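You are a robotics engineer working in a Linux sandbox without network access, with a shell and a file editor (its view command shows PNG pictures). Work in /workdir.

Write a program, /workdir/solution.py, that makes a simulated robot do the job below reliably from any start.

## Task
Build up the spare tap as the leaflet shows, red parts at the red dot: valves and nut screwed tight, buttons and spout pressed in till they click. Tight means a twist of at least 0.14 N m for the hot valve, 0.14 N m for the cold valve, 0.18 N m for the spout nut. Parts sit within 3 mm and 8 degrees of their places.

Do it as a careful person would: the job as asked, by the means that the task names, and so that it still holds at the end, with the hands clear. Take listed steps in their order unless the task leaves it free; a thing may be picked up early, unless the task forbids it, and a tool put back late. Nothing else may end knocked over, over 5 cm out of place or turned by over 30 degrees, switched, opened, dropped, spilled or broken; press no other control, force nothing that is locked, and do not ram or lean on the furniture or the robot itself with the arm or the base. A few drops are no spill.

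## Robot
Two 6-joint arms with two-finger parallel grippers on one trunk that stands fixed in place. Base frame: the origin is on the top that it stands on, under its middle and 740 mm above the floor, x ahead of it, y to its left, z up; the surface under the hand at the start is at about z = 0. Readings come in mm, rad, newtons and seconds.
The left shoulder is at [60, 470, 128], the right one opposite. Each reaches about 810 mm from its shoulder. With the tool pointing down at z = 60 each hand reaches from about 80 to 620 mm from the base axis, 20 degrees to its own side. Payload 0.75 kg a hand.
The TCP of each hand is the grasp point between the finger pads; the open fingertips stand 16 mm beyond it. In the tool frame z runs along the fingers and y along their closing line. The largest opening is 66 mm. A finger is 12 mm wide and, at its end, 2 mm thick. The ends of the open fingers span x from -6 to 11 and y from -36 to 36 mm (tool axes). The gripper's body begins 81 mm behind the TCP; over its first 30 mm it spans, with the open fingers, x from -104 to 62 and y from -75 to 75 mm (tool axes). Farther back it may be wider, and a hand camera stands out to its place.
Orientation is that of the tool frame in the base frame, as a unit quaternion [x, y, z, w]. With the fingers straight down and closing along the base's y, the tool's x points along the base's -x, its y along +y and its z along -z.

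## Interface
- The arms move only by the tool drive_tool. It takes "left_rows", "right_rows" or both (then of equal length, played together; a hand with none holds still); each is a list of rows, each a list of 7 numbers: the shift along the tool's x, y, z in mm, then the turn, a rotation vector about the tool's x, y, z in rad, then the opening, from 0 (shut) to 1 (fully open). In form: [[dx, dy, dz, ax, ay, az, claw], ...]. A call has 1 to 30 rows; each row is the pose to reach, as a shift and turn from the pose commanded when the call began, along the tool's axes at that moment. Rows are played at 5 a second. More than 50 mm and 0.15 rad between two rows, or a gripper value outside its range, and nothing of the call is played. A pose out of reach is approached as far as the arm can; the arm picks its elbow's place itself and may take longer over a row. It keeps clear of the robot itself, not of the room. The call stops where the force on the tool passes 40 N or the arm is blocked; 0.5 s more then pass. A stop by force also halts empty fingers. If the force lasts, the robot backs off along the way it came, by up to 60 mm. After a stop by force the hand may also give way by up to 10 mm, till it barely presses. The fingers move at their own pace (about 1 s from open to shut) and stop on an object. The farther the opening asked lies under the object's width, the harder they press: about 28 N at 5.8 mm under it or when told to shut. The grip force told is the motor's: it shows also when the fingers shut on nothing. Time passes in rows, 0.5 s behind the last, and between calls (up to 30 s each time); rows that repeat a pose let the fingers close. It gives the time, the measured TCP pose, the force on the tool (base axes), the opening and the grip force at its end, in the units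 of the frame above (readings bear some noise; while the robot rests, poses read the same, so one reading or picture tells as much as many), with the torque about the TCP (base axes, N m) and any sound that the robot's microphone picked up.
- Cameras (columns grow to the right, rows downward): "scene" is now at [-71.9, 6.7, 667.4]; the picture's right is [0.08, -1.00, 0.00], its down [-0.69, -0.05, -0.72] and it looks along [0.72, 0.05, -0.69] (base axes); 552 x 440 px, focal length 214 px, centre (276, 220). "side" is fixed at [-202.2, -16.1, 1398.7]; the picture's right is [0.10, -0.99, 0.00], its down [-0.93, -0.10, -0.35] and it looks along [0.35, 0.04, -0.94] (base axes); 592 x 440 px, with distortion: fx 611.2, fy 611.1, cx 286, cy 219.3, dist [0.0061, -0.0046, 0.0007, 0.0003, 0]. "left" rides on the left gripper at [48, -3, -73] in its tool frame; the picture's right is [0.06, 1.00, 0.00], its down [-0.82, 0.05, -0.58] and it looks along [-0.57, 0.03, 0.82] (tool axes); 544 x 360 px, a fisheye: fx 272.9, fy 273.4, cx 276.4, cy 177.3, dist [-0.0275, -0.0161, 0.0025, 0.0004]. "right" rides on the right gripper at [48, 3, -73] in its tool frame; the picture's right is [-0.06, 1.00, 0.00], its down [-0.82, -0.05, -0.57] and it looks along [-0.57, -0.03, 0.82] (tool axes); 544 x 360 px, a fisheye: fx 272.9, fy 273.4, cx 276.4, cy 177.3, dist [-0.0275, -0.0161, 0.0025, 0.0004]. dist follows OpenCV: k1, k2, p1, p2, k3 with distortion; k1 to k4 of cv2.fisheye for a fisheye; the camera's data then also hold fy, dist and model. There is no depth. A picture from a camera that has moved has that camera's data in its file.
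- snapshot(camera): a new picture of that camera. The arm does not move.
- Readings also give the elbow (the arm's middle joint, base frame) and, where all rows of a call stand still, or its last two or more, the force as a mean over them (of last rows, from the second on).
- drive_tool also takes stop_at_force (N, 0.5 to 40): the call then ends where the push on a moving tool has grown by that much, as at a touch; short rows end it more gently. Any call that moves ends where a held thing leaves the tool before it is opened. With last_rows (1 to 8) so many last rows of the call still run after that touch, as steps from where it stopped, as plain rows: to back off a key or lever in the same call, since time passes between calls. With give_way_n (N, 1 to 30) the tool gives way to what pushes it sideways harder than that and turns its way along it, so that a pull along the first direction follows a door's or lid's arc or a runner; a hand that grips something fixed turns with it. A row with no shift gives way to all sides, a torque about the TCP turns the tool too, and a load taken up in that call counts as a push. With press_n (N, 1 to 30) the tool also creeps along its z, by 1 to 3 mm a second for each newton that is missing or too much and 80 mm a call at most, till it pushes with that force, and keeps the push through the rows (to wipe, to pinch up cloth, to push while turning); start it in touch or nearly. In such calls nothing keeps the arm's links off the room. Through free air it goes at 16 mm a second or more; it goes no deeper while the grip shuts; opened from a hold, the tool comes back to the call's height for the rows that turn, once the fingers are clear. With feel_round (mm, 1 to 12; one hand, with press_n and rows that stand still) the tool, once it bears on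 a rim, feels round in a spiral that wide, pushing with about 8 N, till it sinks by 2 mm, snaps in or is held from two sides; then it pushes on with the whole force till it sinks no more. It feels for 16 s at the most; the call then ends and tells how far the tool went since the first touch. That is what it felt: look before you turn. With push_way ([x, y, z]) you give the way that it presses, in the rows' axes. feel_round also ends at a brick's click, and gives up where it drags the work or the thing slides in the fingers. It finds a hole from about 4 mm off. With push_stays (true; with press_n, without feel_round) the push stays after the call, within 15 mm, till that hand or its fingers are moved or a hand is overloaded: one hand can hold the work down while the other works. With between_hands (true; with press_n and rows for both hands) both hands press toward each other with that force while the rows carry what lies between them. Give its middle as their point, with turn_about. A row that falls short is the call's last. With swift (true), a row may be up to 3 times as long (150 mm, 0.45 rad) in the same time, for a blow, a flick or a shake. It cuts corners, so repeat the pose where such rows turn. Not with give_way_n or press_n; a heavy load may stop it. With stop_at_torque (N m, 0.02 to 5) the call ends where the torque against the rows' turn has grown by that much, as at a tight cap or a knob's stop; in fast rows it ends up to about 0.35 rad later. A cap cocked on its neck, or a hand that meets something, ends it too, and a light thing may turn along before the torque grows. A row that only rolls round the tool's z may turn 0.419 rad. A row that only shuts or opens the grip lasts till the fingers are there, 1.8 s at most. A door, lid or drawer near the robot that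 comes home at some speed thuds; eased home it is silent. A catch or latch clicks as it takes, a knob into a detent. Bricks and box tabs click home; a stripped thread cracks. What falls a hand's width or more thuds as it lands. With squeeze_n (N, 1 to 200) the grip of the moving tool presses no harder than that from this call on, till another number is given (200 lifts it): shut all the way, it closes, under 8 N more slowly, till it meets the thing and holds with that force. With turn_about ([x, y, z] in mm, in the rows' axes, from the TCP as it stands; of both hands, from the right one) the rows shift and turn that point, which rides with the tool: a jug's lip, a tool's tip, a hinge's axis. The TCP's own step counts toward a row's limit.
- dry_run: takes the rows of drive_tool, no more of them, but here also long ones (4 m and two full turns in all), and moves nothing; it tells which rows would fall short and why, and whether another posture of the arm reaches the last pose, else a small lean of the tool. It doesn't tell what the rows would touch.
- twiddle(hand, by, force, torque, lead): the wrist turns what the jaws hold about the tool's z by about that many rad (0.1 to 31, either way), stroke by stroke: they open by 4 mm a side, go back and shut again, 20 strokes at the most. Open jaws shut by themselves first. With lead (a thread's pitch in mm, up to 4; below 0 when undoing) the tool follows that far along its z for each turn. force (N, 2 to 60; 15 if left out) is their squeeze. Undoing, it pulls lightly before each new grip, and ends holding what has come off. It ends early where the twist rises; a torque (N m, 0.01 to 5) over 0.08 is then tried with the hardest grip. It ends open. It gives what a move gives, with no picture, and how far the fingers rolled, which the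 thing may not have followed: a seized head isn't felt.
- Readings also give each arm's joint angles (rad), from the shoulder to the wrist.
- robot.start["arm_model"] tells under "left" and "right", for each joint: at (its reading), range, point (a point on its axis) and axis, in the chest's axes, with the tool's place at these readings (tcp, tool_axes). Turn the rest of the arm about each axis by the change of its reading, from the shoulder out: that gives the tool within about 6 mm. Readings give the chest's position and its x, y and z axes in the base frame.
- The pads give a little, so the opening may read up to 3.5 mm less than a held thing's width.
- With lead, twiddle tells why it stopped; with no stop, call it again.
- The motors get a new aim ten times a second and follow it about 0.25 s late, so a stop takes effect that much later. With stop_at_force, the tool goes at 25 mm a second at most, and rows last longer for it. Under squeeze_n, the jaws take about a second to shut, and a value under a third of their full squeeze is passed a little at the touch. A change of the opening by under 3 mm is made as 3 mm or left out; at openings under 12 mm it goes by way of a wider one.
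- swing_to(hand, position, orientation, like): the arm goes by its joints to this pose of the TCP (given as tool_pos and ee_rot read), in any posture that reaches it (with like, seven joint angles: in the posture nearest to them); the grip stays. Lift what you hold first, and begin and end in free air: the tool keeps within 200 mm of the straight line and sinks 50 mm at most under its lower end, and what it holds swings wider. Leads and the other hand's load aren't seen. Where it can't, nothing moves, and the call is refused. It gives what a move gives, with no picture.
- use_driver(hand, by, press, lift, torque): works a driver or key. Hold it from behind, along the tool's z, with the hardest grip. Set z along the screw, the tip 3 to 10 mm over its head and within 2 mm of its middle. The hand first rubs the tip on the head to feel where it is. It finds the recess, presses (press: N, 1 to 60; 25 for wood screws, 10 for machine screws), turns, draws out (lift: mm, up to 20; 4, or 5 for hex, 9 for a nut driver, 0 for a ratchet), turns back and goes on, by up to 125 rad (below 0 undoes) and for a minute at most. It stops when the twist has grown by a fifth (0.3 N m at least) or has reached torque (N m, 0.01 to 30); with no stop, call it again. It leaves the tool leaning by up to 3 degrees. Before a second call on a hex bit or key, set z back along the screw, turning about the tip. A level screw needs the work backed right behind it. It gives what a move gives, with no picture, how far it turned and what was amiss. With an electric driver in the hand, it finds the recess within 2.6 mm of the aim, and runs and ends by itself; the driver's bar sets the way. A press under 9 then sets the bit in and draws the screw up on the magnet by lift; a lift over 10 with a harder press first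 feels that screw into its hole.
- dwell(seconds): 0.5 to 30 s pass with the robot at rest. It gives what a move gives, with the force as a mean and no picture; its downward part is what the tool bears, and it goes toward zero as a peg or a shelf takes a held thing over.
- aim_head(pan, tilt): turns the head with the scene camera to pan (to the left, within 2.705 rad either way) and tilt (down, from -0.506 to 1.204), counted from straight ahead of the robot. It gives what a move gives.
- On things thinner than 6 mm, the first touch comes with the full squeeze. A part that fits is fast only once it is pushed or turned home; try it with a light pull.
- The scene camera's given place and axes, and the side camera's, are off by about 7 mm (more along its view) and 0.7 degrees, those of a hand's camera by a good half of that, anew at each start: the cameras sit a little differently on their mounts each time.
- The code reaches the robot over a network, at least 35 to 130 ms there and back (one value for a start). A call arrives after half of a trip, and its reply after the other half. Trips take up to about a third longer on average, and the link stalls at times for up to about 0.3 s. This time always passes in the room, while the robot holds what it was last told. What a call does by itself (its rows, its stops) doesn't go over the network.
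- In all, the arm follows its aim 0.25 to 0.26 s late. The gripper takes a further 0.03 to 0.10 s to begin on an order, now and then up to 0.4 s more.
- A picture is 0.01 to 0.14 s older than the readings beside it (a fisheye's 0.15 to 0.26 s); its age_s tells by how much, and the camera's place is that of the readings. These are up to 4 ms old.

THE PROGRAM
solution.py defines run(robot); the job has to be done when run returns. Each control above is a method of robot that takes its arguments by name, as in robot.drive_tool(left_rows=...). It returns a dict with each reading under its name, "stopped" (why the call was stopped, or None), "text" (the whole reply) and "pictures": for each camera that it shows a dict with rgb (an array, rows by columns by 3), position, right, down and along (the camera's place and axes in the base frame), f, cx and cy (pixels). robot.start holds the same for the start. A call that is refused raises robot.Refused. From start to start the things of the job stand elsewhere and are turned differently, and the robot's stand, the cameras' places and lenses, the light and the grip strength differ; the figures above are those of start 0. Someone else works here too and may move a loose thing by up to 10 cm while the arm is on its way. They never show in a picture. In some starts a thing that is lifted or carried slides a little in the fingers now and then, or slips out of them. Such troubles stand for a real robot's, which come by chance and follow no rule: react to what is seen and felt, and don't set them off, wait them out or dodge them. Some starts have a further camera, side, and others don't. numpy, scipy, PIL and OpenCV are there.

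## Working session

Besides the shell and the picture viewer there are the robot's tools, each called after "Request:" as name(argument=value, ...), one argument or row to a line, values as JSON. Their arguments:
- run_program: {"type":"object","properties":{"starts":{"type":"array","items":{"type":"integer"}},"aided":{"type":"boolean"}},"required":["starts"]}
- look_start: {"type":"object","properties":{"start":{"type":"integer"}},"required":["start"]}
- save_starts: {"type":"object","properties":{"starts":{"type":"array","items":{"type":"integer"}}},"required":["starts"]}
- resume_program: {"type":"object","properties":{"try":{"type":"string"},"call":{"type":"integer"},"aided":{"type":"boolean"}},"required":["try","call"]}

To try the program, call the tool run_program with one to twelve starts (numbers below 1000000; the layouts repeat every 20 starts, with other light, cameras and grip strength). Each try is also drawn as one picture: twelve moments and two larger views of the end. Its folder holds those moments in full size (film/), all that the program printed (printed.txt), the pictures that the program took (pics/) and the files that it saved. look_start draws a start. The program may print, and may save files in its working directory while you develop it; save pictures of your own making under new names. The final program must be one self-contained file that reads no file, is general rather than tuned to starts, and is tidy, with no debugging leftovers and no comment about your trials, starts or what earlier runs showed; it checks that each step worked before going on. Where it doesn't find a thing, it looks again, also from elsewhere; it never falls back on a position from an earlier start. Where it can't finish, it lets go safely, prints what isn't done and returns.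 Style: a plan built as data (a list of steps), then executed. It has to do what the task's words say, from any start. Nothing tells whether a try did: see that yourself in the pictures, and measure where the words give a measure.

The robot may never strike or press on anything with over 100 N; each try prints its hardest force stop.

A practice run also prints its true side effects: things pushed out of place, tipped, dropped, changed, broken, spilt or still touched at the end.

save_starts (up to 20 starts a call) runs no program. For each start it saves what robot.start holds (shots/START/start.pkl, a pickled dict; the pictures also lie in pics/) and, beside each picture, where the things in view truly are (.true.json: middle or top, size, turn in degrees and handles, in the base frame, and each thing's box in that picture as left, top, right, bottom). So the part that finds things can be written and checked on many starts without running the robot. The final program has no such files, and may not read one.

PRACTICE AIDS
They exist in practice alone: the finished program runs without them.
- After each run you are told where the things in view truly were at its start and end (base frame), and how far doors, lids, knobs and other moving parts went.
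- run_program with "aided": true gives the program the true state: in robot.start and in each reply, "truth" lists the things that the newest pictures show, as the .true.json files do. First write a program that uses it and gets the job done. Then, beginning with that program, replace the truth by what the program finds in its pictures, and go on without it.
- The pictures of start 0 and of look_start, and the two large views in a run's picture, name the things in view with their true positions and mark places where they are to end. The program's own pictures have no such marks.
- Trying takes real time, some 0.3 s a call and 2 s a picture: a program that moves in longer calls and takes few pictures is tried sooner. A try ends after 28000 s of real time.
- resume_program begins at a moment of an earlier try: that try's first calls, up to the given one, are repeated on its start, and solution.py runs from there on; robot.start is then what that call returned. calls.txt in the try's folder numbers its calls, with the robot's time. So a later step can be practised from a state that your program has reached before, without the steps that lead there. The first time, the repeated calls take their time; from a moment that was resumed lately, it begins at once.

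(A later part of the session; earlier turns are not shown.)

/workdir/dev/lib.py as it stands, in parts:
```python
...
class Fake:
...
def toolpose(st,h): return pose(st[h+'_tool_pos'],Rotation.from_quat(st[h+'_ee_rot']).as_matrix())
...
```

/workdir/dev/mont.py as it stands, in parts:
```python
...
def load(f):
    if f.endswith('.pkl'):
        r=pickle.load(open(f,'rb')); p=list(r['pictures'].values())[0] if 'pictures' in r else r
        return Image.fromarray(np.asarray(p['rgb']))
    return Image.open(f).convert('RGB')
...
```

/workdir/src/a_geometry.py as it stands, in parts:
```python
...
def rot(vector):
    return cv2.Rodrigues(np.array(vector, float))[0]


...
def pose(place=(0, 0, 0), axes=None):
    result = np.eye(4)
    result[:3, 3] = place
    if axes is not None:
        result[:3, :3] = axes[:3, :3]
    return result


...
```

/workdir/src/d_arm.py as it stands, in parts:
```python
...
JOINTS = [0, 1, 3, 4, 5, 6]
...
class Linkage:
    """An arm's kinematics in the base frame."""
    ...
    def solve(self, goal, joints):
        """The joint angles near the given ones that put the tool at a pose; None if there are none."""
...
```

Request:
run_program(
  starts=[0],
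  aided=true,
)

```text
start 0: the program ran to its end; ended at 69 s after 76 calls; force stops 0; side effects: none; picture: runs/007_start0/film.png
truly, at the start (base frame, mm): valve jumper middle [223.0, 140.0, 42.0], turned -90.0 degrees; fibre washer middle [223.0, 80.0, 35.0], turned -90.0 degrees; valve shroud middle [368.0, 145.0, 41.0], turned -90.0 degrees; cross head middle [338.0, 240.0, 33.0], turned -110.0 degrees; valve jumper middle [223.0, -180.0, 42.0], turned -90.0 degrees; fibre washer middle [223.0, -120.0, 35.0], turned -90.0 degrees; valve shroud middle [368.0, -185.0, 41.0], turned -90.0 degrees; cross head middle [338.0, -280.0, 33.0], turned -70.0 degrees; spout seal middle [223.0, 15.0, 36.0], turned -90.0 degrees; hot valve middle [298.0, 155.0, 60.0], turned -90.0 degrees; index button middle [253.0, 225.0, 30.0], turned -90.0 degrees; cold valve middle [298.0, -195.0, 60.0], turned -90.0 degrees; index button middle [253.0, -265.0, 30.0], turned -90.0 degrees; spout nut middle [223.0, -55.0, 33.0], turned -90.0 degrees; swan neck spout middle [425.0, -205.0, 117.0], turned 180.0 degrees; mixer body middle [350.0, -20.0, 56.0], turned -90.0 degrees
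truly, at the end (base frame, mm): valve jumper middle [322.0, 56.0, 78.0], turned -90.0 degrees; fibre washer middle [322.0, 58.0, 82.0], turned -90.0 degrees; valve shroud middle [368.0, 145.0, 41.0], turned -90.0 degrees; cross head middle [338.0, 240.0, 33.0], turned -110.0 degrees; valve jumper middle [223.0, -180.0, 42.0], turned -90.0 degrees; fibre washer middle [223.0, -120.0, 35.0], turned -90.0 degrees; valve shroud middle [368.0, -185.0, 41.0], turned -90.0 degrees; cross head middle [338.0, -280.0, 33.0], turned -70.0 degrees; spout seal middle [223.0, 15.0, 36.0], turned -90.0 degrees; hot valve middle [298.0, 155.0, 60.0], turned -90.0 degrees; index button middle [253.0, 225.0, 30.0], turned -90.0 degrees; cold valve middle [298.0, -195.0, 60.0], turned -90.0 degrees; index button middle [253.0, -265.0, 30.0], turned -90.0 degrees; spout nut middle [223.0, -55.0, 33.0], turned -90.0 degrees; swan neck spout middle [425.0, -205.0, 117.0], turned 180.0 degrees; mixer body middle [350.0, -20.0, 56.0], turned -90.0 degrees
left call 56 match 0.47 corr [0.49 0.71 0.16] [-0.04  0.02 -0.02] tcp [ 16.81  79.16 104.57] cpu 0.3 | washer in hand [ 3.96  0.03 14.56] tilt [-1.21  0.8 ] m0.47/149
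   near3 t56.5 [-0.02  0.81 -2.74] [ 0.23  0.   -0.27] F[ 3.  -4.6  0.3] T[0.07 0.02 0.01] w27.9 lag[ -3.49 -12.     1.49   4.     3.17   0.29]
  look 23 left call 61 match 0.48 corr [0.11 0.02 0.37] [ 0.   -0.02  0.02] tcp [14.   75.64 82.24] cpu 0.3 | washer in hand [ 4.15 -0.11 14.54] tilt [-0.72  0.65] m0.45/150
    washer rel [-0.06  0.72  9.73] tilt [-0.51 -0.38] m0.45/150
   near2 t58.6 [ 0.49 -0.01  0.05] [-0.07  0.06 -0.17] F[ 0.6 -0.7  1.2] T[-0.01 -0.04 -0.01] w27.9 lag[-3.01 11.43 10.    0.1   1.47  4.  ]
  look 24 left call 64 match 0.47 corr [-0.17 -0.03 -0.06] [-0.02 -0.03  0.  ] tcp [14.5  75.   75.46] cpu 0.3 | washer in hand [ 3.94 -0.1  14.49] tilt [-0.2   0.48] m0.45/149
    washer rel [0.44 0.02 3.08] tilt [-0.48 -0.08] m0.45/149
   near3 t62.2 [-0.09 -0.11 -0.96] [-0.15 -0.14  0.28] F[ 3.7 -4.3  0. ] T[-0.12 -0.03  0.02] w27.9 lag[ 4.   -8.32  2.3  -3.4   5.   -1.63]
  look 25 left call 69 match 0.47 corr [ 0.19 -0.08 -0.13] [ 0.   -0.01  0.01] tcp [14.28 74.82 74.25] cpu 0.2 | washer in hand [ 3.83 -0.07 14.49] tilt [0.31 0.38] m0.42/150
    washer rel [ 0.09 -0.27  1.9 ] tilt [-0.67  0.05] m0.42/150
   truth [([323.0, 55.0, 85.0], -90.0, 1, [84.0, 86.0]), ([223.0, -120.0, 35.0], -90.0, 0, [34.0, 37.0])]
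checkpoint w after call 69
   [70 drive_tool] stopped in row 3 (left hand): the force on the tool changed by as much as was asked; the commanded pose now lies on the row's line, as far along as the tool got 
down t64.1 [13.33 76.98 74.25] [0.68 0.22 0.19] F[-1.6  1.6 -0.9] T[-0.1  -0.03  0.  ] w27.9 lag[0. 0. 0. 0. 0. 0.]
  look 26 left call 71 match 0.48 corr [ 0.03 -0.07 -0.04] [-0.02 -0.03 -0.  ] tcp [13.36 76.91 74.21] cpu 0.2 | washer in hand [ 3.92 -0.19 14.37] tilt [0.93 0.79] m0.44/150
    washer rel [-1.08  1.78  2.02] tilt [-0.74  0.12] m0.44/150
   truth [([322.0, 57.0, 85.0], -90.0, 0, [84.0, 86.0]), ([223.0, -120.0, 35.0], -90.0, 0, [34.0, 37.0])]
  look 27 left call 73 match 0.47 corr [0.03 0.32 0.05] [ 0.02 -0.   -0.  ] tcp [12.28 77.28 76.31] cpu 0.3
  look 28 left call 76 match 0.47 corr [ 0.05  0.07 -0.14] [ 0.03 -0.02 -0.04] tcp [13.41 77.15 99.07] cpu 0.3
    washer rel [-1.04  2.62 -1.32] tilt [ 1.66 -0.7 ] m0.50/119
   truth [([322.0, 58.0, 82.0], -90.0, 5, [80.0, 85.0]), ([223.0, -120.0, 35.0], -90.0, 0, [34.0, 37.0])]
checkpoint w2 after call 76
```

```bash
cd /workdir; d=$(ls -d runs/* | tail -1); echo $d; head -c 9000 $d/printed.txt
```

```text
runs/007_start0
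  look 0 left call 1 match 0.44 corr [ 0.54 -5.73  0.16] [-0.03 -2.33 -2.95] tcp [ 20.04 131.87 229.06] cpu 0.6
  look 1 right call 2 match 0.44 corr [ 5.96 -1.32 -1.02] [-2.76 -2.24 -2.99] tcp [ 26.21 -94.68 227.14] cpu 0.6
  look 2 right call 4 match 0.43 corr [ 1.27  1.2  -3.09] [-0.52  0.06  0.05] tcp [-129.87 -299.99  217.48] cpu 0.2
  look 3 left call 6 match 0.50 corr [-1.36 -1.48 -0.29] [-0.07 -0.16 -0.07] tcp [-88.25 156.67  88.82] cpu 0.3
  look 4 left call 8 match 0.50 corr [-0.22  0.15  0.06] [-0.01 -0.07  0.04] tcp [-88.28 161.19  51.69] cpu 0.2
   near3 t13.2 [ 0.38 -1.37  1.11] [-0.32 -0.44 -0.18] F[ 0.8 -1.2 -0.8] T[-0.05 -0.02 -0.02] w29.9 lag[ 1.39 -9.42  2.33  0.91  1.31  1.72]
  look 5 left call 13 match 0.50 corr [-0.07  0.02 -0.24] [-0.01  0.03  0.02] tcp [-86.11 158.81  44.68] cpu 0.2
at grip t13.2 [ 0.37 -1.32  0.86] [-0.33 -0.41 -0.16] F[ 0.8 -1.2 -0.8] T[-0.05 -0.02 -0.02] w29.9 lag[ 1.39 -9.42  2.33  0.91  1.31  1.72]
shut t15.1 [ 0.21 -0.78  0.53] [-0.21 -0.18 -0.16] F[ 1.4 -2.2  0.2] T[ 0.08  0.04 -0.04] w6.5 lag[  3.02 -10.46   2.53  -2.06  -1.5    4.74]
   grip force 28.3
  look 6 left call 15 match 0.50 corr [-0.01 -0.01  0.03] [-0.01 -0.02 -0.01] tcp [-86.28 159.34  44.38] cpu 0.2 | jumper in hand [ 3.94  0.31 44.29] tilt [-0.76 -0.61] m0.49/75
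  look 7 left call 17 match 0.51 corr [ 0.24 -0.01  0.04] [ 0.01 -0.01  0.01] tcp [-87.07 159.4   71.55] cpu 0.2 | jumper in hand [ 4.09  0.4  44.31] tilt [-1.1  -0.91] m0.51/75
lifted t16.8 [-87.07 159.4   71.55] [ 0.17 -0.16 -0.34] F[ 0.1  0.9 -2. ] T[-0.09 -0.02  0.03] w6.5 lag[ -0.88 -12.   -10.     0.64   5.     1.7 ]
   truth [([222.0, 139.0, 69.0], -90.0, 2, [51.0, 87.0]), ([223.0, -180.0, 42.0], -90.0, 0, [24.0, 59.0])]
  look 8 left call 19 match 0.47 corr [ 1.36  0.93 -0.3 ] [ 0.04 -0.11 -0.08] tcp [ 14.64  79.24 127.7 ] cpu 0.2 | jumper in hand [ 3.87  0.47 44.38] tilt [-0.76 -0.86] m0.49/75
   near3 t22.4 [ 0.16  0.29 -0.87] [0.15 0.26 0.05] F[-0.5  1.1 -1.3] T[-0.08 -0.01  0.02] w6.5 lag[  3.47 -12.    -7.45  -4.    -1.16   4.  ]
  look 9 left call 23 match 0.47 corr [ 0.18  0.09 -0.25] [-0.01 -0.01 -0.02] tcp [ 13.83  75.41 105.29] cpu 0.2 | jumper in hand [ 3.74  0.51 44.42] tilt [-0.55 -0.93] m0.49/75
    jumper rel [0.42 0.49 2.86] tilt [ 0.04 -0.2 ] m0.49/75
   near3 t26.1 [-0.46 -1.22  2.76] [-0.03 -0.41 -0.08] F[-0.9  2.6 -1. ] T[-0.07  0.    0.01] w6.5 lag[ 0.07  0.61 -3.32  1.92  1.21  0.32]
  look 10 left call 28 match 0.47 corr [ 0.25  0.39 -0.12] [ 0.03 -0.02  0.06] tcp [ 13.16  74.24 108.08] cpu 0.2 | jumper in hand [ 3.59  0.48 44.49] tilt [-0.3  -1.05] m0.48/76
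    jumper rel [ 0.36 -0.89  5.54] tilt [-0.68 -0.11] m0.48/76
   truth [([323.0, 54.0, 106.0], -90.0, 1, [88.0, 123.0]), ([223.0, -180.0, 42.0], -90.0, 0, [24.0, 59.0])]
checkpoint j after call 28
down t28.4 [13.42 74.44 98.97] [-1.39 -0.74 -0.2 ] F[ 0.5 -0.4  0.5] T[0.09 0.02 0.02] w6.5 lag[-4.5  12.   10.    4.   -5.   -2.07]
  look 11 left call 30 match 0.48 corr [-0.16 -0.13  0.16] [ 0.   -0.01 -0.01] tcp [13.26 74.31 99.13] cpu 0.2 | jumper in hand [ 3.46  0.47 44.45] tilt [-0.07 -0.98] m0.47/74
    jumper rel [ 0.32 -1.35 -3.3 ] tilt [-0.68  0.41] m0.47/74
   truth [([323.0, 54.0, 97.0], -90.0, 1, [79.0, 114.0]), ([223.0, -180.0, 42.0], -90.0, 0, [24.0, 59.0])]
down t30.5 [13.55 75.55 85.88] [-1.39  0.18  0.18] F[ 0.8 -1.2  1.7] T[0.1  0.01 0.01] w6.5 lag[-1.01 12.    3.44 -3.55  2.33 -1.12]
  look 12 left call 32 match 0.48 corr [0.02 0.09 0.11] [-0.01 -0.03  0.04] tcp [13.57 75.64 85.99] cpu 0.2 | jumper in hand [ 3.53  0.45 44.59] tilt [-0.01 -0.78] m0.43/41
    jumper rel [ -0.25  -0.05 -16.48] tilt [0.17 0.62] m0.43/41
   truth [([323.0, 55.0, 83.0], -90.0, 1, [66.0, 101.0]), ([223.0, -180.0, 42.0], -90.0, 0, [24.0, 59.0])]
down t32.1 [13.53 74.75 80.19] [-0.84  0.05 -0.03] F[-0.1  1.   1.3] T[ 0.1   0.07 -0.02] w6.5 lag[ 3.46 10.91  5.49 -4.   -3.43  2.28]
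  look 13 left call 34 match 0.48 corr [0.1  0.2  0.06] [-0.01 -0.02  0.03] tcp [13.62 74.95 80.25] cpu 0.2 | jumper in hand [ 3.51  0.44 44.62] tilt [-0.14 -0.94] m0.42/36
    jumper rel [ -0.1   -0.21 -22.21] tilt [ 0.18 -0.09] m0.42/36
   truth [([323.0, 55.0, 78.0], -90.0, 0, [60.0, 95.0]), ([223.0, -180.0, 42.0], -90.0, 0, [24.0, 59.0])]
   [35 drive_tool] stopped in row 2 (left hand): the force on the tool changed by as much as was asked; the commanded pose now lies on the row's line, as far along as the tool got 
down t33.4 [13.05 76.07 80.51] [-0.51  0.27  0.12] F[-1.3  2.7 -1.7] T[-0.11 -0.01  0.01] w6.5 lag[0. 0. 0. 0. 0. 0.]
  look 14 left call 36 match 0.49 corr [-0.18  0.03 -0.06] [-0.01  0.   -0.01] tcp [12.87 76.09 80.45] cpu 0.2 | jumper in hand [ 3.62  0.42 44.7 ] tilt [-0.24 -0.97] m0.38/35
    jumper rel [ -1.28   1.2  -22.04] tilt [ 0.51 -0.45] m0.38/35
   truth [([322.0, 56.0, 78.0], -90.0, 0, [60.0, 96.0]), ([223.0, -180.0, 42.0], -90.0, 0, [24.0, 59.0])]
  look 15 left call 38 match 0.47 corr [-0.03  0.03  0.06] [-0.01  0.01  0.  ] tcp [12.85 76.22 80.61] cpu 0.3
  look 16 left call 41 match 0.47 corr [ 0.44 -0.07 -0.19] [-0.   -0.01 -0.03] tcp [ 11.63  74.36 103.31] cpu 0.3
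    jumper rel [ -1.03   1.33 -21.47] tilt [-0.19 -0.28] m0.36/51
   truth [([322.0, 56.0, 78.0], -90.0, 0, [60.0, 95.0]), ([223.0, -180.0, 42.0], -90.0, 0, [24.0, 59.0])]
checkpoint j2 after call 41
  look 17 left call 43 match 0.48 corr [-0.11 -0.62 -0.07] [ 0.02 -0.03 -0.04] tcp [-90.71  97.57  75.11] cpu 0.2
  look 18 left call 45 match 0.46 corr [-0.13 -0.11 -0.15] [-0.02  0.06  0.04] tcp [-84.91 100.12  34.25] cpu 0.2
   near3 t46.2 [ 0.57  1.04 -1.26] [ 0.24  0.14 -0.05] F[ 1.3 -2.  -1.4] T[-0.08  0.01  0.02] w44.5 lag[ -2.01 -12.     6.55  -2.29   3.35  -0.36]
  look 19 left call 50 match 0.47 corr [-0.1  -0.03 -0.09] [0.   0.01 0.03] tcp [-86.01 101.3   23.97] cpu 0.2
at grip t46.2 [ 0.52  1.05 -1.37] [ 0.24  0.15 -0.02] F[ 1.3 -2.  -1.4] T[-0.08  0.01  0.02] w44.5 lag[ -2.01 -12.     6.55  -2.29   3.35  -0.36]
shut t48.1 [ 0.43  1.25 -1.37] [ 0.36  0.15 -0.13] F[ 1.4 -2.7  0.1] T[-0.07 -0.04 -0.01] w27.9 lag[ -2.4  -12.45   7.24  -1.37   1.26   0.78]
   grip force 28.0
  look 20 left call 52 match 0.46 corr [ 0.04  0.02 -0.02] [0.   0.01 0.03] tcp [-86.05 101.52  23.94] cpu 0.2 | washer in hand [ 3.89 -0.06 14.08] tilt [-0.04  0.47] m0.46/151
  look 21 left call 54 match 0.45 corr [-0.1   0.17  0.04] [ 0.   -0.02 -0.04] tcp [-85.99 101.86  54.69] cpu 0.2 | washer in hand [ 3.87 -0.01 14.43] tilt [-1.02  0.76] m0.52/151
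lifted t50.0 [-85.99 101.86  54.69] [ 0.16 -0.05 -0.11] F[-0.1  0.1 -1.6] T[-0.09 -0.07  0.  ] w27.9 lag[ -2.75  -8.26 -10.     0.19   5.    -0.83]
   truth [([223.0, 82.0, 66.0], -90.0, 0, [65.0, 67.0]), ([223.0, -120.0, 35.0], -90.0, 0, [34.0, 37.0])]
  look 22 left call 56 match 0.47 corr [0.49 0.71 0.16] [-0.04  0.02 -0.02] tcp [ 16.81  79.16 104.57] cpu 0.3 | washer in hand [ 3.96  0.03 14.56] tilt [-1.21  0.8 ] m0.47/149
   near3 t56.5 [-0.02  0.81 -2.74] [ 0.23  0.   -0.27] F[ 3.  -4.6  0.3] T[0.07 0.02 0.01] w27.9 lag[ -3.49 -12.     1.49   4.     3.17   0.29]
  look 23 left call 61 match 0.48 corr [0.11 0.02 0.37] [ 0.   -0.02  0.02] tcp [14.   75.64 82.24] cpu 0.3 | washer in hand [ 4.15 -0.11 14.54] tilt [-0.72  0.65] m0.45/150
    washer rel [-0.06  0.72  9.73] tilt [-0.51 -0.38] m0.45/150
   near2 t58.6 [ 0.49 -0.01  0.05] [-0.07  0.06 -0.17] F[ 0.6 -0.7  1.2] T[-0.01 -0.04 -0.01] w27.9 lag[-3.01 11.43 10.    0.1   1.47  4.  ]
  look 24 left call 64 match 0.47 corr [-0.17 -0.03 -0.06] [-0.02 -0.03  0.  ] tcp [14.5  75.   75.46] cpu 0.3 | washer in hand [ 3.94 -0.1  14.49] tilt [-0.2   0.48] m0.45/149
    washer rel [0.44 0.02 3.08] tilt [-0.48 -0.08] m0.45/149
   near3 t62.2 [-0.09 -0.11 -0.96] [-0.15 -0.14  0.28] F[ 3.7 -4.3  0. ] T[-0.12 -0.03  0.02] w27.9 lag[ 4.   -8.32  2.3  -3.4   5.   -1.63]
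  look 25 left call 69 match 0.47 corr [ 0.19 -0.08 -0.13] [ 0.   -0.01  0.01] tcp [14.28 74.82 74.25] cpu 0.2 | washer in hand [ 3.83 -0.07 14.49] tilt [0.31 0.38] m0.42/150
    washer rel [ 0.09 -0.27  1.9 ] tilt [-0.67  0.05] m0.42/150
   truth [([323.0, 55.0, 85.0], -90.0, 1, [84.0, 86.0]), ([223.0, -120.0, 35.0], -90.0, 0, [34.0, 37.0])]
checkpoint w after call 69
   [70 drive_tool] stopped in row 3 (left hand): the force on the tool changed by as much as was asked; the commanded pose now lies on the row's line, as far along as the tool got 
down t64.1 [13.33 76.98 74.25] [0.68 0.22 0.19] F[-1.6  1.6 -0.9] T[-0.1  -0.03  0.  ] w27.9 lag[0. 0. 0. 0. 0. 0.]
  look 26 left call 71 match 0.48 corr [ 0.03 -0.07 -0.04] [-0.02 -0.03 -0.  ] tcp [13.36 76.91 74.21] cpu 0.2 | washer in hand [ 3.92 -0.19 14.37] tilt [0.93 0.79] m0.44/150
    washer rel [-1.08  1.78  2.02] tilt [-0.74  0.12] m0.44/150
   truth [([322.0, 57.0, 85.0], -90.0, 0, [84.0, 86.0]), ([223.0, -120.0, 35.0], -90.0, 0, [34.0, 37.0])]
  look 27 left call 73 match 0.47 corr [0.03 0.32 0.05] [ 0.02 -0.   -0.  ] tcp [12.28 77.28 76.31] cpu 0.3
  look 28 left call 76 match 0.47 corr [ 0.05  0.07 -0.14] [ 0.03 -0.02 -0.04] 
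```

```bash
cd /workdir; export OMP_NUM_THREADS=1 OPENBLAS_NUM_THREADS=1; cat > dev/fr0.py <<'E'
from lib import *
import matplotlib
E
python3 -c "import matplotlib; print(matplotlib.__version__)"; cat > dev/fr0.py <<'E'
from lib import *
def series(run,side,start=0):
    st=Fake(start).start; lk=Linkage(st['arm_model'][side],np.array(st['chest position']))
    log=pickle.load(open(glob.glob(f'runs/{run:03d}_*')[0]+'/log.pkl','rb'))
    C=toolpose(st,side); q=lk.solve(C,np.array(st[side+'_joint angles'])[JOINTS]); qc=q; out=[]
    for name,kw,r in log:
        if name!='drive_tool' or side+'_rows' not in kw: continue
        if r['stopped'] or 'press_n' in kw: break
        row=kw[side+'_rows'][-1]; C=C@pose(row[:3],rot(row[3:6])); raw=np.array(r[side+'_joint angles'])[JOINTS]
        q1=lk.solve(toolpose(r,side),raw); qc1=lk.solve(C,q1)
        out.append((qc1,q1,raw,qc1-qc,q1-q,len(kw[side+'_rows']))); q,qc=q1,qc1
    return out
if __name__=='__main__':
    np.set_printoptions(precision=1,formatter={'float':lambda v:'%6.1f'%v})
    for run,side in((6,'left'),(7,'left')):
        print(run,side)
        for qc,q,raw,dc,dq,n in series(run,side): print(n,'dcmd',np.clip(1000*dc,-99,99),'dq',np.clip(1000*dq,-99,99),'lag',1000*(qc-q))
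E
python3 dev/fr0.py
```

```text
6 left
4 dcmd [  11.2  -99.0   99.0   37.1  -99.0   74.9] dq [   6.5  -99.0   99.0   33.8  -99.0   70.1] lag [   4.7   -9.2    2.2    3.3    1.2    4.8]
5 dcmd [  22.0  -99.0   99.0    2.3  -99.0   99.0] dq [  19.1  -99.0   99.0    5.4  -99.0   99.0] lag [   7.5   -4.1   -2.3    0.2    6.9    5.6]
9 dcmd [  99.0   99.0  -99.0   -8.0  -63.5  -99.0] dq [  99.0   99.0  -99.0  -11.3  -57.6  -99.0] lag [   2.7    9.6  -10.2    3.5    1.1   -5.5]
4 dcmd [  -8.8  -21.0  -21.3    7.6   34.9   99.0] dq [   0.3   -1.5  -21.4    1.4   28.6   99.0] lag [  -6.4   -9.8  -10.0    9.7    7.4   -4.9]
1 dcmd [  -5.5   -1.2   -0.2    6.3    1.0   -6.3] dq [  -4.6    1.9   -2.4    5.5    3.1   -2.2] lag [  -7.3  -12.9   -7.9   10.5    5.3   -9.1]
1 dcmd [  -0.9   -3.1   17.8    0.8   -9.0   -4.1] dq [  -1.1   -7.0    7.9    1.8   -8.9   -1.8] lag [  -7.1   -9.0    2.0    9.4    5.2  -11.4]
1 dcmd [   1.5   21.6  -16.0   -5.2    7.9   -2.3] dq [  -5.2    3.7   -4.0    2.6    4.1   -9.8] lag [  -0.4    8.9  -10.0    1.6    9.0   -3.9]
1 dcmd [   6.7    0.3   -1.9   -3.6    2.6    7.6] dq [   2.8    0.7   -0.9   -0.8    1.9    5.0] lag [   3.5    8.5  -10.9   -1.2    9.7   -1.3]
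1 dcmd [   4.9    3.3   32.3   -2.7  -27.1    4.7] dq [   7.2    1.6   15.1   -8.0  -14.1    5.1] lag [   1.2   10.2    6.3    4.1   -3.2   -1.7]
1 dcmd [  -8.1    1.6   -9.0    7.2   -4.1   -1.4] dq [  -1.5    4.9   -1.6    5.7   -0.6    0.7] lag [  -5.3    7.0   -1.1    5.6   -6.7   -3.8]
1 dcmd [  -0.7  -20.8    5.2   -1.8   -3.5   -4.0] dq [  -1.9   -0.9   -0.1   -0.1   -7.9   -2.0] lag [  -4.2  -12.9    4.2    4.0   -2.3   -5.8]
1 dcmd [   6.5   -2.4    2.6   -1.0    9.0    3.6] dq [   1.0   -4.4    3.6   -0.9    2.5    1.3] lag [   1.3  -10.9    3.3    3.9    4.2   -3.5]
1 dcmd [   0.4   21.6  -14.9    1.6    1.8   -1.1] dq [  -0.2   -0.7    0.5    1.0   -1.7    1.4] lag [   2.0   11.4  -12.2    4.6    7.7   -6.1]
1 dcmd [ -50.3    0.7   43.8    2.4  -34.1  -48.7] dq [ -42.8    2.4   25.6   -1.0  -26.5  -43.4] lag [  -5.5    9.7    6.1    7.9    0.1  -11.3]
1 dcmd [  -0.8  -21.5    0.2    2.1    7.3   -2.6] dq [  -5.0   -0.0    1.4    7.2    2.8   -9.4] lag [  -1.3  -11.8    4.9    2.8    4.6   -4.6]
1 dcmd [   8.1   -1.6  -13.0   -7.2   -7.2    7.2] dq [   3.8   -0.6    0.6   -5.4   -3.1    5.6] lag [   3.0  -12.7   -8.8    1.0    0.5   -2.9]
1 dcmd [   0.4   -0.9   -3.3    1.2    7.8    1.3] dq [   1.0   -0.6    0.7   -1.8   -1.1    1.6] lag [   2.4  -13.0  -12.7    4.0    9.4   -3.2]
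1 dcmd [  -3.2   -0.3   -2.6    5.2    2.7   -1.7] dq [  -0.5    1.5   -6.8    6.4    6.5   -4.5] lag [  -0.2  -14.8   -8.5    2.7    5.7   -0.4]
1 dcmd [  53.7   -2.2  -22.5   -6.2   23.9   55.1] dq [  48.8   -1.4  -18.8   -0.6   17.4   49.8] lag [   4.7  -15.6  -12.2   -2.8   12.2    4.9]
1 dcmd [   2.2   -0.8   -1.5   -3.6    3.7    5.4] dq [   1.6    0.1   -8.2   -4.6   12.5    7.4] lag [   5.2  -16.4   -5.4   -1.8    3.4    2.8]
1 dcmd [   0.6   -0.8   17.4    5.0   -9.0   -7.2] dq [   5.2   -4.0    6.1   -1.8   -7.5    1.6] lag [   0.6  -13.2    5.9    5.0    2.0   -5.9]
1 dcmd [  -8.1   21.6    0.6    2.8   -1.3   -3.5] dq [  -1.8    0.2    0.5    1.8    0.3   -4.4] lag [  -5.7    8.2    6.0    6.0    0.4   -5.1]
1 dcmd [  -2.8    3.0    0.1    1.0   -1.5    4.5] dq [  -4.7   -1.6    4.2    2.8   -3.5   -1.6] lag [  -3.8   12.8    2.0    4.2    2.3    1.1]
1 dcmd [  58.9  -28.5   57.8   -6.5  -46.4   54.2] dq [  54.0   -6.5   53.2   -4.0  -40.4   57.9] lag [   1.1   -9.2    6.6    1.6   -3.7   -2.6]
1 dcmd [  -4.5    0.8    0.9    6.0   -5.1   -6.1] dq [   1.9    0.2    0.0   -1.9   -1.1    4.5] lag [  -5.2   -8.6    7.4    9.5   -7.7  -13.2]
1 dcmd [  -2.7   -0.2    1.0    4.2   -4.1   -8.0] dq [  -3.3    0.3    0.4   10.6   -9.0  -19.3] lag [  -4.6   -9.1    8.0    3.1   -2.7   -1.8]
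1 dcmd [   3.6   -0.4    0.4   -7.2    9.0   11.3] dq [   0.4   -0.9    1.4   -3.5    2.1    9.7] lag [  -1.5   -8.6    7.0   -0.6    4.2   -0.3]
1 dcmd [   0.8    6.3  -11.8   -2.8    2.9    1.6] dq [  -0.8    0.6   -1.2   -7.3    6.4    3.9] lag [   0.1   -2.9   -3.5    3.8    0.7   -2.6]
1 dcmd [ -59.2   24.7  -63.3    7.0   44.4  -62.5] dq [ -55.6   12.4  -58.5    2.2   38.8  -55.0] lag [  -3.5    9.3   -8.2    8.6    6.3  -10.1]
1 dcmd [   7.5   -9.0   15.7    1.8    3.2   -2.2] dq [   0.5   -0.1    2.1    3.7    4.4   -8.6] lag [   3.5    0.5    5.4    6.7    5.1   -3.7]
1 dcmd [   1.1   -4.1   -6.2   -7.2   -7.8    7.2] dq [   2.4   -0.9    1.3   -4.6   -5.0    5.7] lag [   2.3   -2.8   -2.1    4.1    2.3   -2.3]
1 dcmd [  -6.8    3.3   -9.8    6.4    6.8    0.6] dq [  -3.1    1.5   -3.2    8.4    3.4    0.4] lag [  -1.5   -1.0   -8.8    2.1    5.7   -2.0]
1 dcmd [   5.9   -7.3   13.6   -6.4    0.4    0.2] dq [   2.5    1.0   -1.7   -6.5    4.3    0.7] lag [   2.0   -9.2    6.6    2.2    1.7   -2.5]
3 dcmd [  -0.0   -0.0    0.0    0.0   -0.0   -0.0] dq [  -0.0   -1.9    2.8   -1.9   -1.8    0.5] lag [   2.0   -7.3    3.8    4.1    3.5   -3.0]
5 dcmd [ -40.2  -76.2   99.0    6.6  -99.0  -41.2] dq [ -33.1  -95.7   99.0    6.6  -99.0  -38.7] lag [  -5.2   12.2    9.7    4.1   -6.1   -5.6]
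7 left
11 dcmd [  99.0  -99.0   99.0   37.8  -99.0   99.0] dq [  99.0  -99.0   99.0   31.6  -99.0   99.0] lag [  -2.5    7.2   12.1    6.2   -2.5   -5.9]
3 dcmd [ -11.6   47.9   73.3    4.7  -99.0  -13.3] dq [  -7.6   40.6   80.9    4.5  -99.0  -11.1] lag [  -6.6   14.6    4.6    6.4    0.3   -8.1]
2 dcmd [  -3.8   18.7    9.3    1.3  -24.5   -4.1] dq [  -0.8   21.1    9.0   -1.6  -22.1   -0.8] lag [  -9.7   12.2    4.9    9.2   -2.1  -11.4]
1 dcmd [  -3.2  -21.6  -16.0    2.9    8.0   -3.1] dq [  -8.6   -0.9   -2.0    7.7    2.4  -10.2] lag [  -4.2   -8.6   -9.1    4.4    3.5   -4.3]
1 dcmd [   8.1   -1.7   -3.2   -7.1   -2.9    7.3] dq [   0.3   -0.1   -4.2   -1.0    1.5    4.9] lag [   3.6  -10.2   -8.1   -1.7   -0.9   -1.9]
1 dcmd [   5.3   -1.6   11.8   -4.0   -5.2    2.3] dq [   8.4   -4.1    0.4   -8.9   -7.3    4.6] lag [   0.5   -7.6    3.4    3.2    1.1   -4.3]
3 dcmd [  -0.0   -0.0    0.0    0.0    0.0   -0.0] dq [  -1.6    1.0   -0.2    3.0    2.8   -3.0] lag [   2.1   -8.7    3.6    0.2   -1.7   -1.2]
4 dcmd [  -0.1  -43.1  -62.5    0.2   99.0   -1.1] dq [   4.0  -37.1  -49.4   -2.4   92.7    1.8] lag [  -2.0  -14.6   -9.5    2.8    6.2   -4.2]
8 dcmd [ -99.0   99.0  -99.0   -7.9   99.0  -99.0] dq [ -99.0   99.0  -99.0   -4.2   99.0  -99.0] lag [  -0.9    9.3   -9.3   -0.8    2.2    0.7]
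3 dcmd [   8.4   12.9   67.1   12.6  -74.6   10.7] dq [   7.3   11.9   54.9    4.7  -73.9   14.8] lag [   0.3   10.3    2.9    7.1    1.5   -3.3]
1 dcmd [  -7.4    1.1  -15.8    1.6    7.8   -7.5] dq [  -4.6    4.5   -1.8    7.4    4.5   -7.4] lag [  -2.5    6.9  -11.1    1.3    4.8   -3.4]
1 dcmd [   5.4  -21.6   -3.1   -7.2   -1.4    6.4] dq [  -0.5   -0.1   -5.6   -3.4    3.6    2.1] lag [   3.3  -14.5   -8.7   -2.4   -0.1    0.9]
1 dcmd [   0.6   -2.6   19.2    7.8   -7.4   -0.1] dq [   3.4    0.5    7.7    2.4   -4.4    0.9] lag [   0.6  -17.6    2.9    3.0   -3.1   -0.1]
1 dcmd [  -7.2   -3.0  -16.1   -4.3   -0.2   -4.9] dq [  -4.7   -2.1    1.1   -0.2   -6.0   -2.8] lag [  -1.9  -18.5  -14.3   -1.1    2.8   -2.2]
1 dcmd [   7.2   -1.0   -4.9   -1.2    8.1    4.1] dq [  -0.3   -1.7   -2.2    1.1    2.3   -0.3] lag [   5.6  -17.8  -16.9   -3.4    8.6    2.2]
1 dcmd [   2.2   11.1   -2.7   -2.0    3.5    2.1] dq [   6.6   -0.7   -9.4   -7.9    7.3    5.8] lag [   1.2   -5.9  -10.2    2.5    4.8   -1.4]
6 dcmd [  -9.5   16.1   45.1   12.6  -41.3  -10.5] dq [  -4.0    0.7   29.7    7.8  -34.7   -8.1] lag [  -4.3    9.5    5.2    7.3   -1.7   -3.8]
6 dcmd [  -3.9   13.6   20.3    6.3  -21.4   -2.3] dq [  -7.5   10.9   26.7   13.9  -28.7   -3.3] lag [  -0.7   12.2   -1.2   -0.3    5.6   -2.9]
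3 dcmd [   8.3   10.7    1.8   -8.5  -10.2    4.0] dq [   3.8   11.9   -0.3   -7.1   -4.4    0.7] lag [   3.8   11.0    0.9   -1.7   -0.2    0.5]Traceback (most recent call last):
  File "<string>", line 1, in <module>
    import matplotlib; print(matplotlib.__version__)
    ^^^^^^^^^^^^^^^^^
ModuleNotFoundError: No module named 'matplotlib'
```

```bash
cd /workdir && ls -la . src dev runs && wc -l src/* dev/*.py
```

```text
.:
total 92
drwxr-xr-x 10 agent agent  4096 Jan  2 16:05 .
drwxr-xr-x 22 root  root   4096 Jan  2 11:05 ..
drwxr-xr-x  2 agent agent  4096 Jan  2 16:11 __pycache__
drwxr-xr-x  2 agent agent  4096 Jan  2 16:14 dev
drwxr-xr-x  2 agent agent  4096 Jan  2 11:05 pics
drwxr-xr-x  8 agent agent  4096 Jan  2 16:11 runs
drwxr-xr-x 22 agent agent  4096 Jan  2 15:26 shots
-rw-r--r--  1 agent agent 46768 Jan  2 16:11 solution.py
drwxr-xr-x  2 agent agent  4096 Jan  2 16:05 src
drwxr-xr-x  3 agent agent  4096 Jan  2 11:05 start0
-rw-r--r--  1 agent agent   767 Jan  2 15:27 tl.py
drwxr-xr-x  2 agent agent  4096 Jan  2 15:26 v

dev:
total 132
drwxr-xr-x  2 agent agent 4096 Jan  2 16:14 .
drwxr-xr-x 10 agent agent 4096 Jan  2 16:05 ..
-rw-r--r--  1 agent agent  765 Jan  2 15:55 L.pkl
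-rw-r--r--  1 agent agent 2477 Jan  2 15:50 P1.pkl
-rw-r--r--  1 agent agent 2793 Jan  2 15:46 acc.py
-rw-r--r--  1 agent agent  660 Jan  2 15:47 acc2.py
-rw-r--r--  1 agent agent 1995 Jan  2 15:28 base0.py
-rwxr-xr-x  1 agent agent  186 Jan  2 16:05 build.sh
-rw-r--r--  1 agent agent 7643 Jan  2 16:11 devfoot.py
-rw-r--r--  1 agent agent 8272 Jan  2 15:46 eyes0.pkl
-rw-r--r--  1 agent agent 7872 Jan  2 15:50 eyes1.pkl
-rw-r--r--  1 agent agent  722 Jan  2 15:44 fing0.py
-rw-r--r--  1 agent agent 1066 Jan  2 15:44 fing1.py
-rw-r--r--  1 agent agent 1284 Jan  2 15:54 fing2.py
-rw-r--r--  1 agent agent 3983 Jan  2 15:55 fing3.py
-rw-r--r--  1 agent agent 1030 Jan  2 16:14 fr0.py
-rw-r--r--  1 agent agent 1991 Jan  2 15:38 geo.py
-rw-r--r--  1 agent agent 1395 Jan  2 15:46 kin0.py
-rw-r--r--  1 agent agent 1118 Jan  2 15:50 kin1.py
-rw-r--r--  1 agent agent 3480 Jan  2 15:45 kit0.py
-rw-r--r--  1 agent agent 6744 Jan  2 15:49 kit1.py
-rw-r--r--  1 agent agent 2526 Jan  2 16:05 lib.py
-rw-r--r--  1 agent agent 1337 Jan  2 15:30 mont.py
-rw-r--r--  1 agent agent 1294 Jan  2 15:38 ov0.py
-rw-r--r--  1 agent agent  538 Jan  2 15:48 t.py
-rw-r--r--  1 agent agent  885 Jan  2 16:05 vl.py
-rw-r--r--  1 agent agent 1654 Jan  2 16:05 x1.py
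-rw-r--r--  1 agent agent 1060 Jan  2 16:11 x2.py

runs:
total 32
drwxr-xr-x  8 agent agent 4096 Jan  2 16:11 .
drwxr-xr-x 10 agent agent 4096 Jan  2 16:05 ..
drwxr-xr-x  3 agent agent 4096 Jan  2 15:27 002_start11
drwxr-xr-x  4 agent agent 4096 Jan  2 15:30 003_start0
drwxr-xr-x  4 agent agent 4096 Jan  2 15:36 004_start0
drwxr-xr-x  4 agent agent 4096 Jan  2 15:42 005_start0
drwxr-xr-x  4 agent agent 4096 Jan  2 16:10 006_start0
drwxr-xr-x  4 agent agent 4096 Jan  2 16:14 007_start0

src:
total 56
drwxr-xr-x  2 agent agent  4096 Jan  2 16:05 .
drwxr-xr-x 10 agent agent  4096 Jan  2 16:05 ..
-rw-r--r--  1 agent agent  9321 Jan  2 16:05 a_geometry.py
-rw-r--r--  1 agent agent  8174 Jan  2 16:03 b_picture.py
-rw-r--r--  1 agent agent  4552 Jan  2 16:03 c_kit.py
-rw-r--r--  1 agent agent 10470 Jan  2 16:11 d_arm.py
-rw-r--r--  1 agent agent  5548 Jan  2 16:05 e_bench.py
  237 src/a_geometry.py
  159 src/b_picture.py
   93 src/c_kit.py
  223 src/d_arm.py
  108 src/e_bench.py
   49 dev/acc.py
    8 dev/acc2.py
   39 dev/base0.py
  116 dev/devfoot.py
   15 dev/fing0.py
   17 dev/fing1.py
   25 dev/fing2.py
   73 dev/fing3.py
   17 dev/fr0.py
   39 dev/geo.py
   30 dev/kin0.py
   23 dev/kin1.py
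   58 dev/kit0.py
  103 dev/kit1.py
   41 dev/lib.py
   26 dev/mont.py
   23 dev/ov0.py
   11 dev/t.py
   13 dev/vl.py
   32 dev/x1.py
   21 dev/x2.py
 1599 total
```

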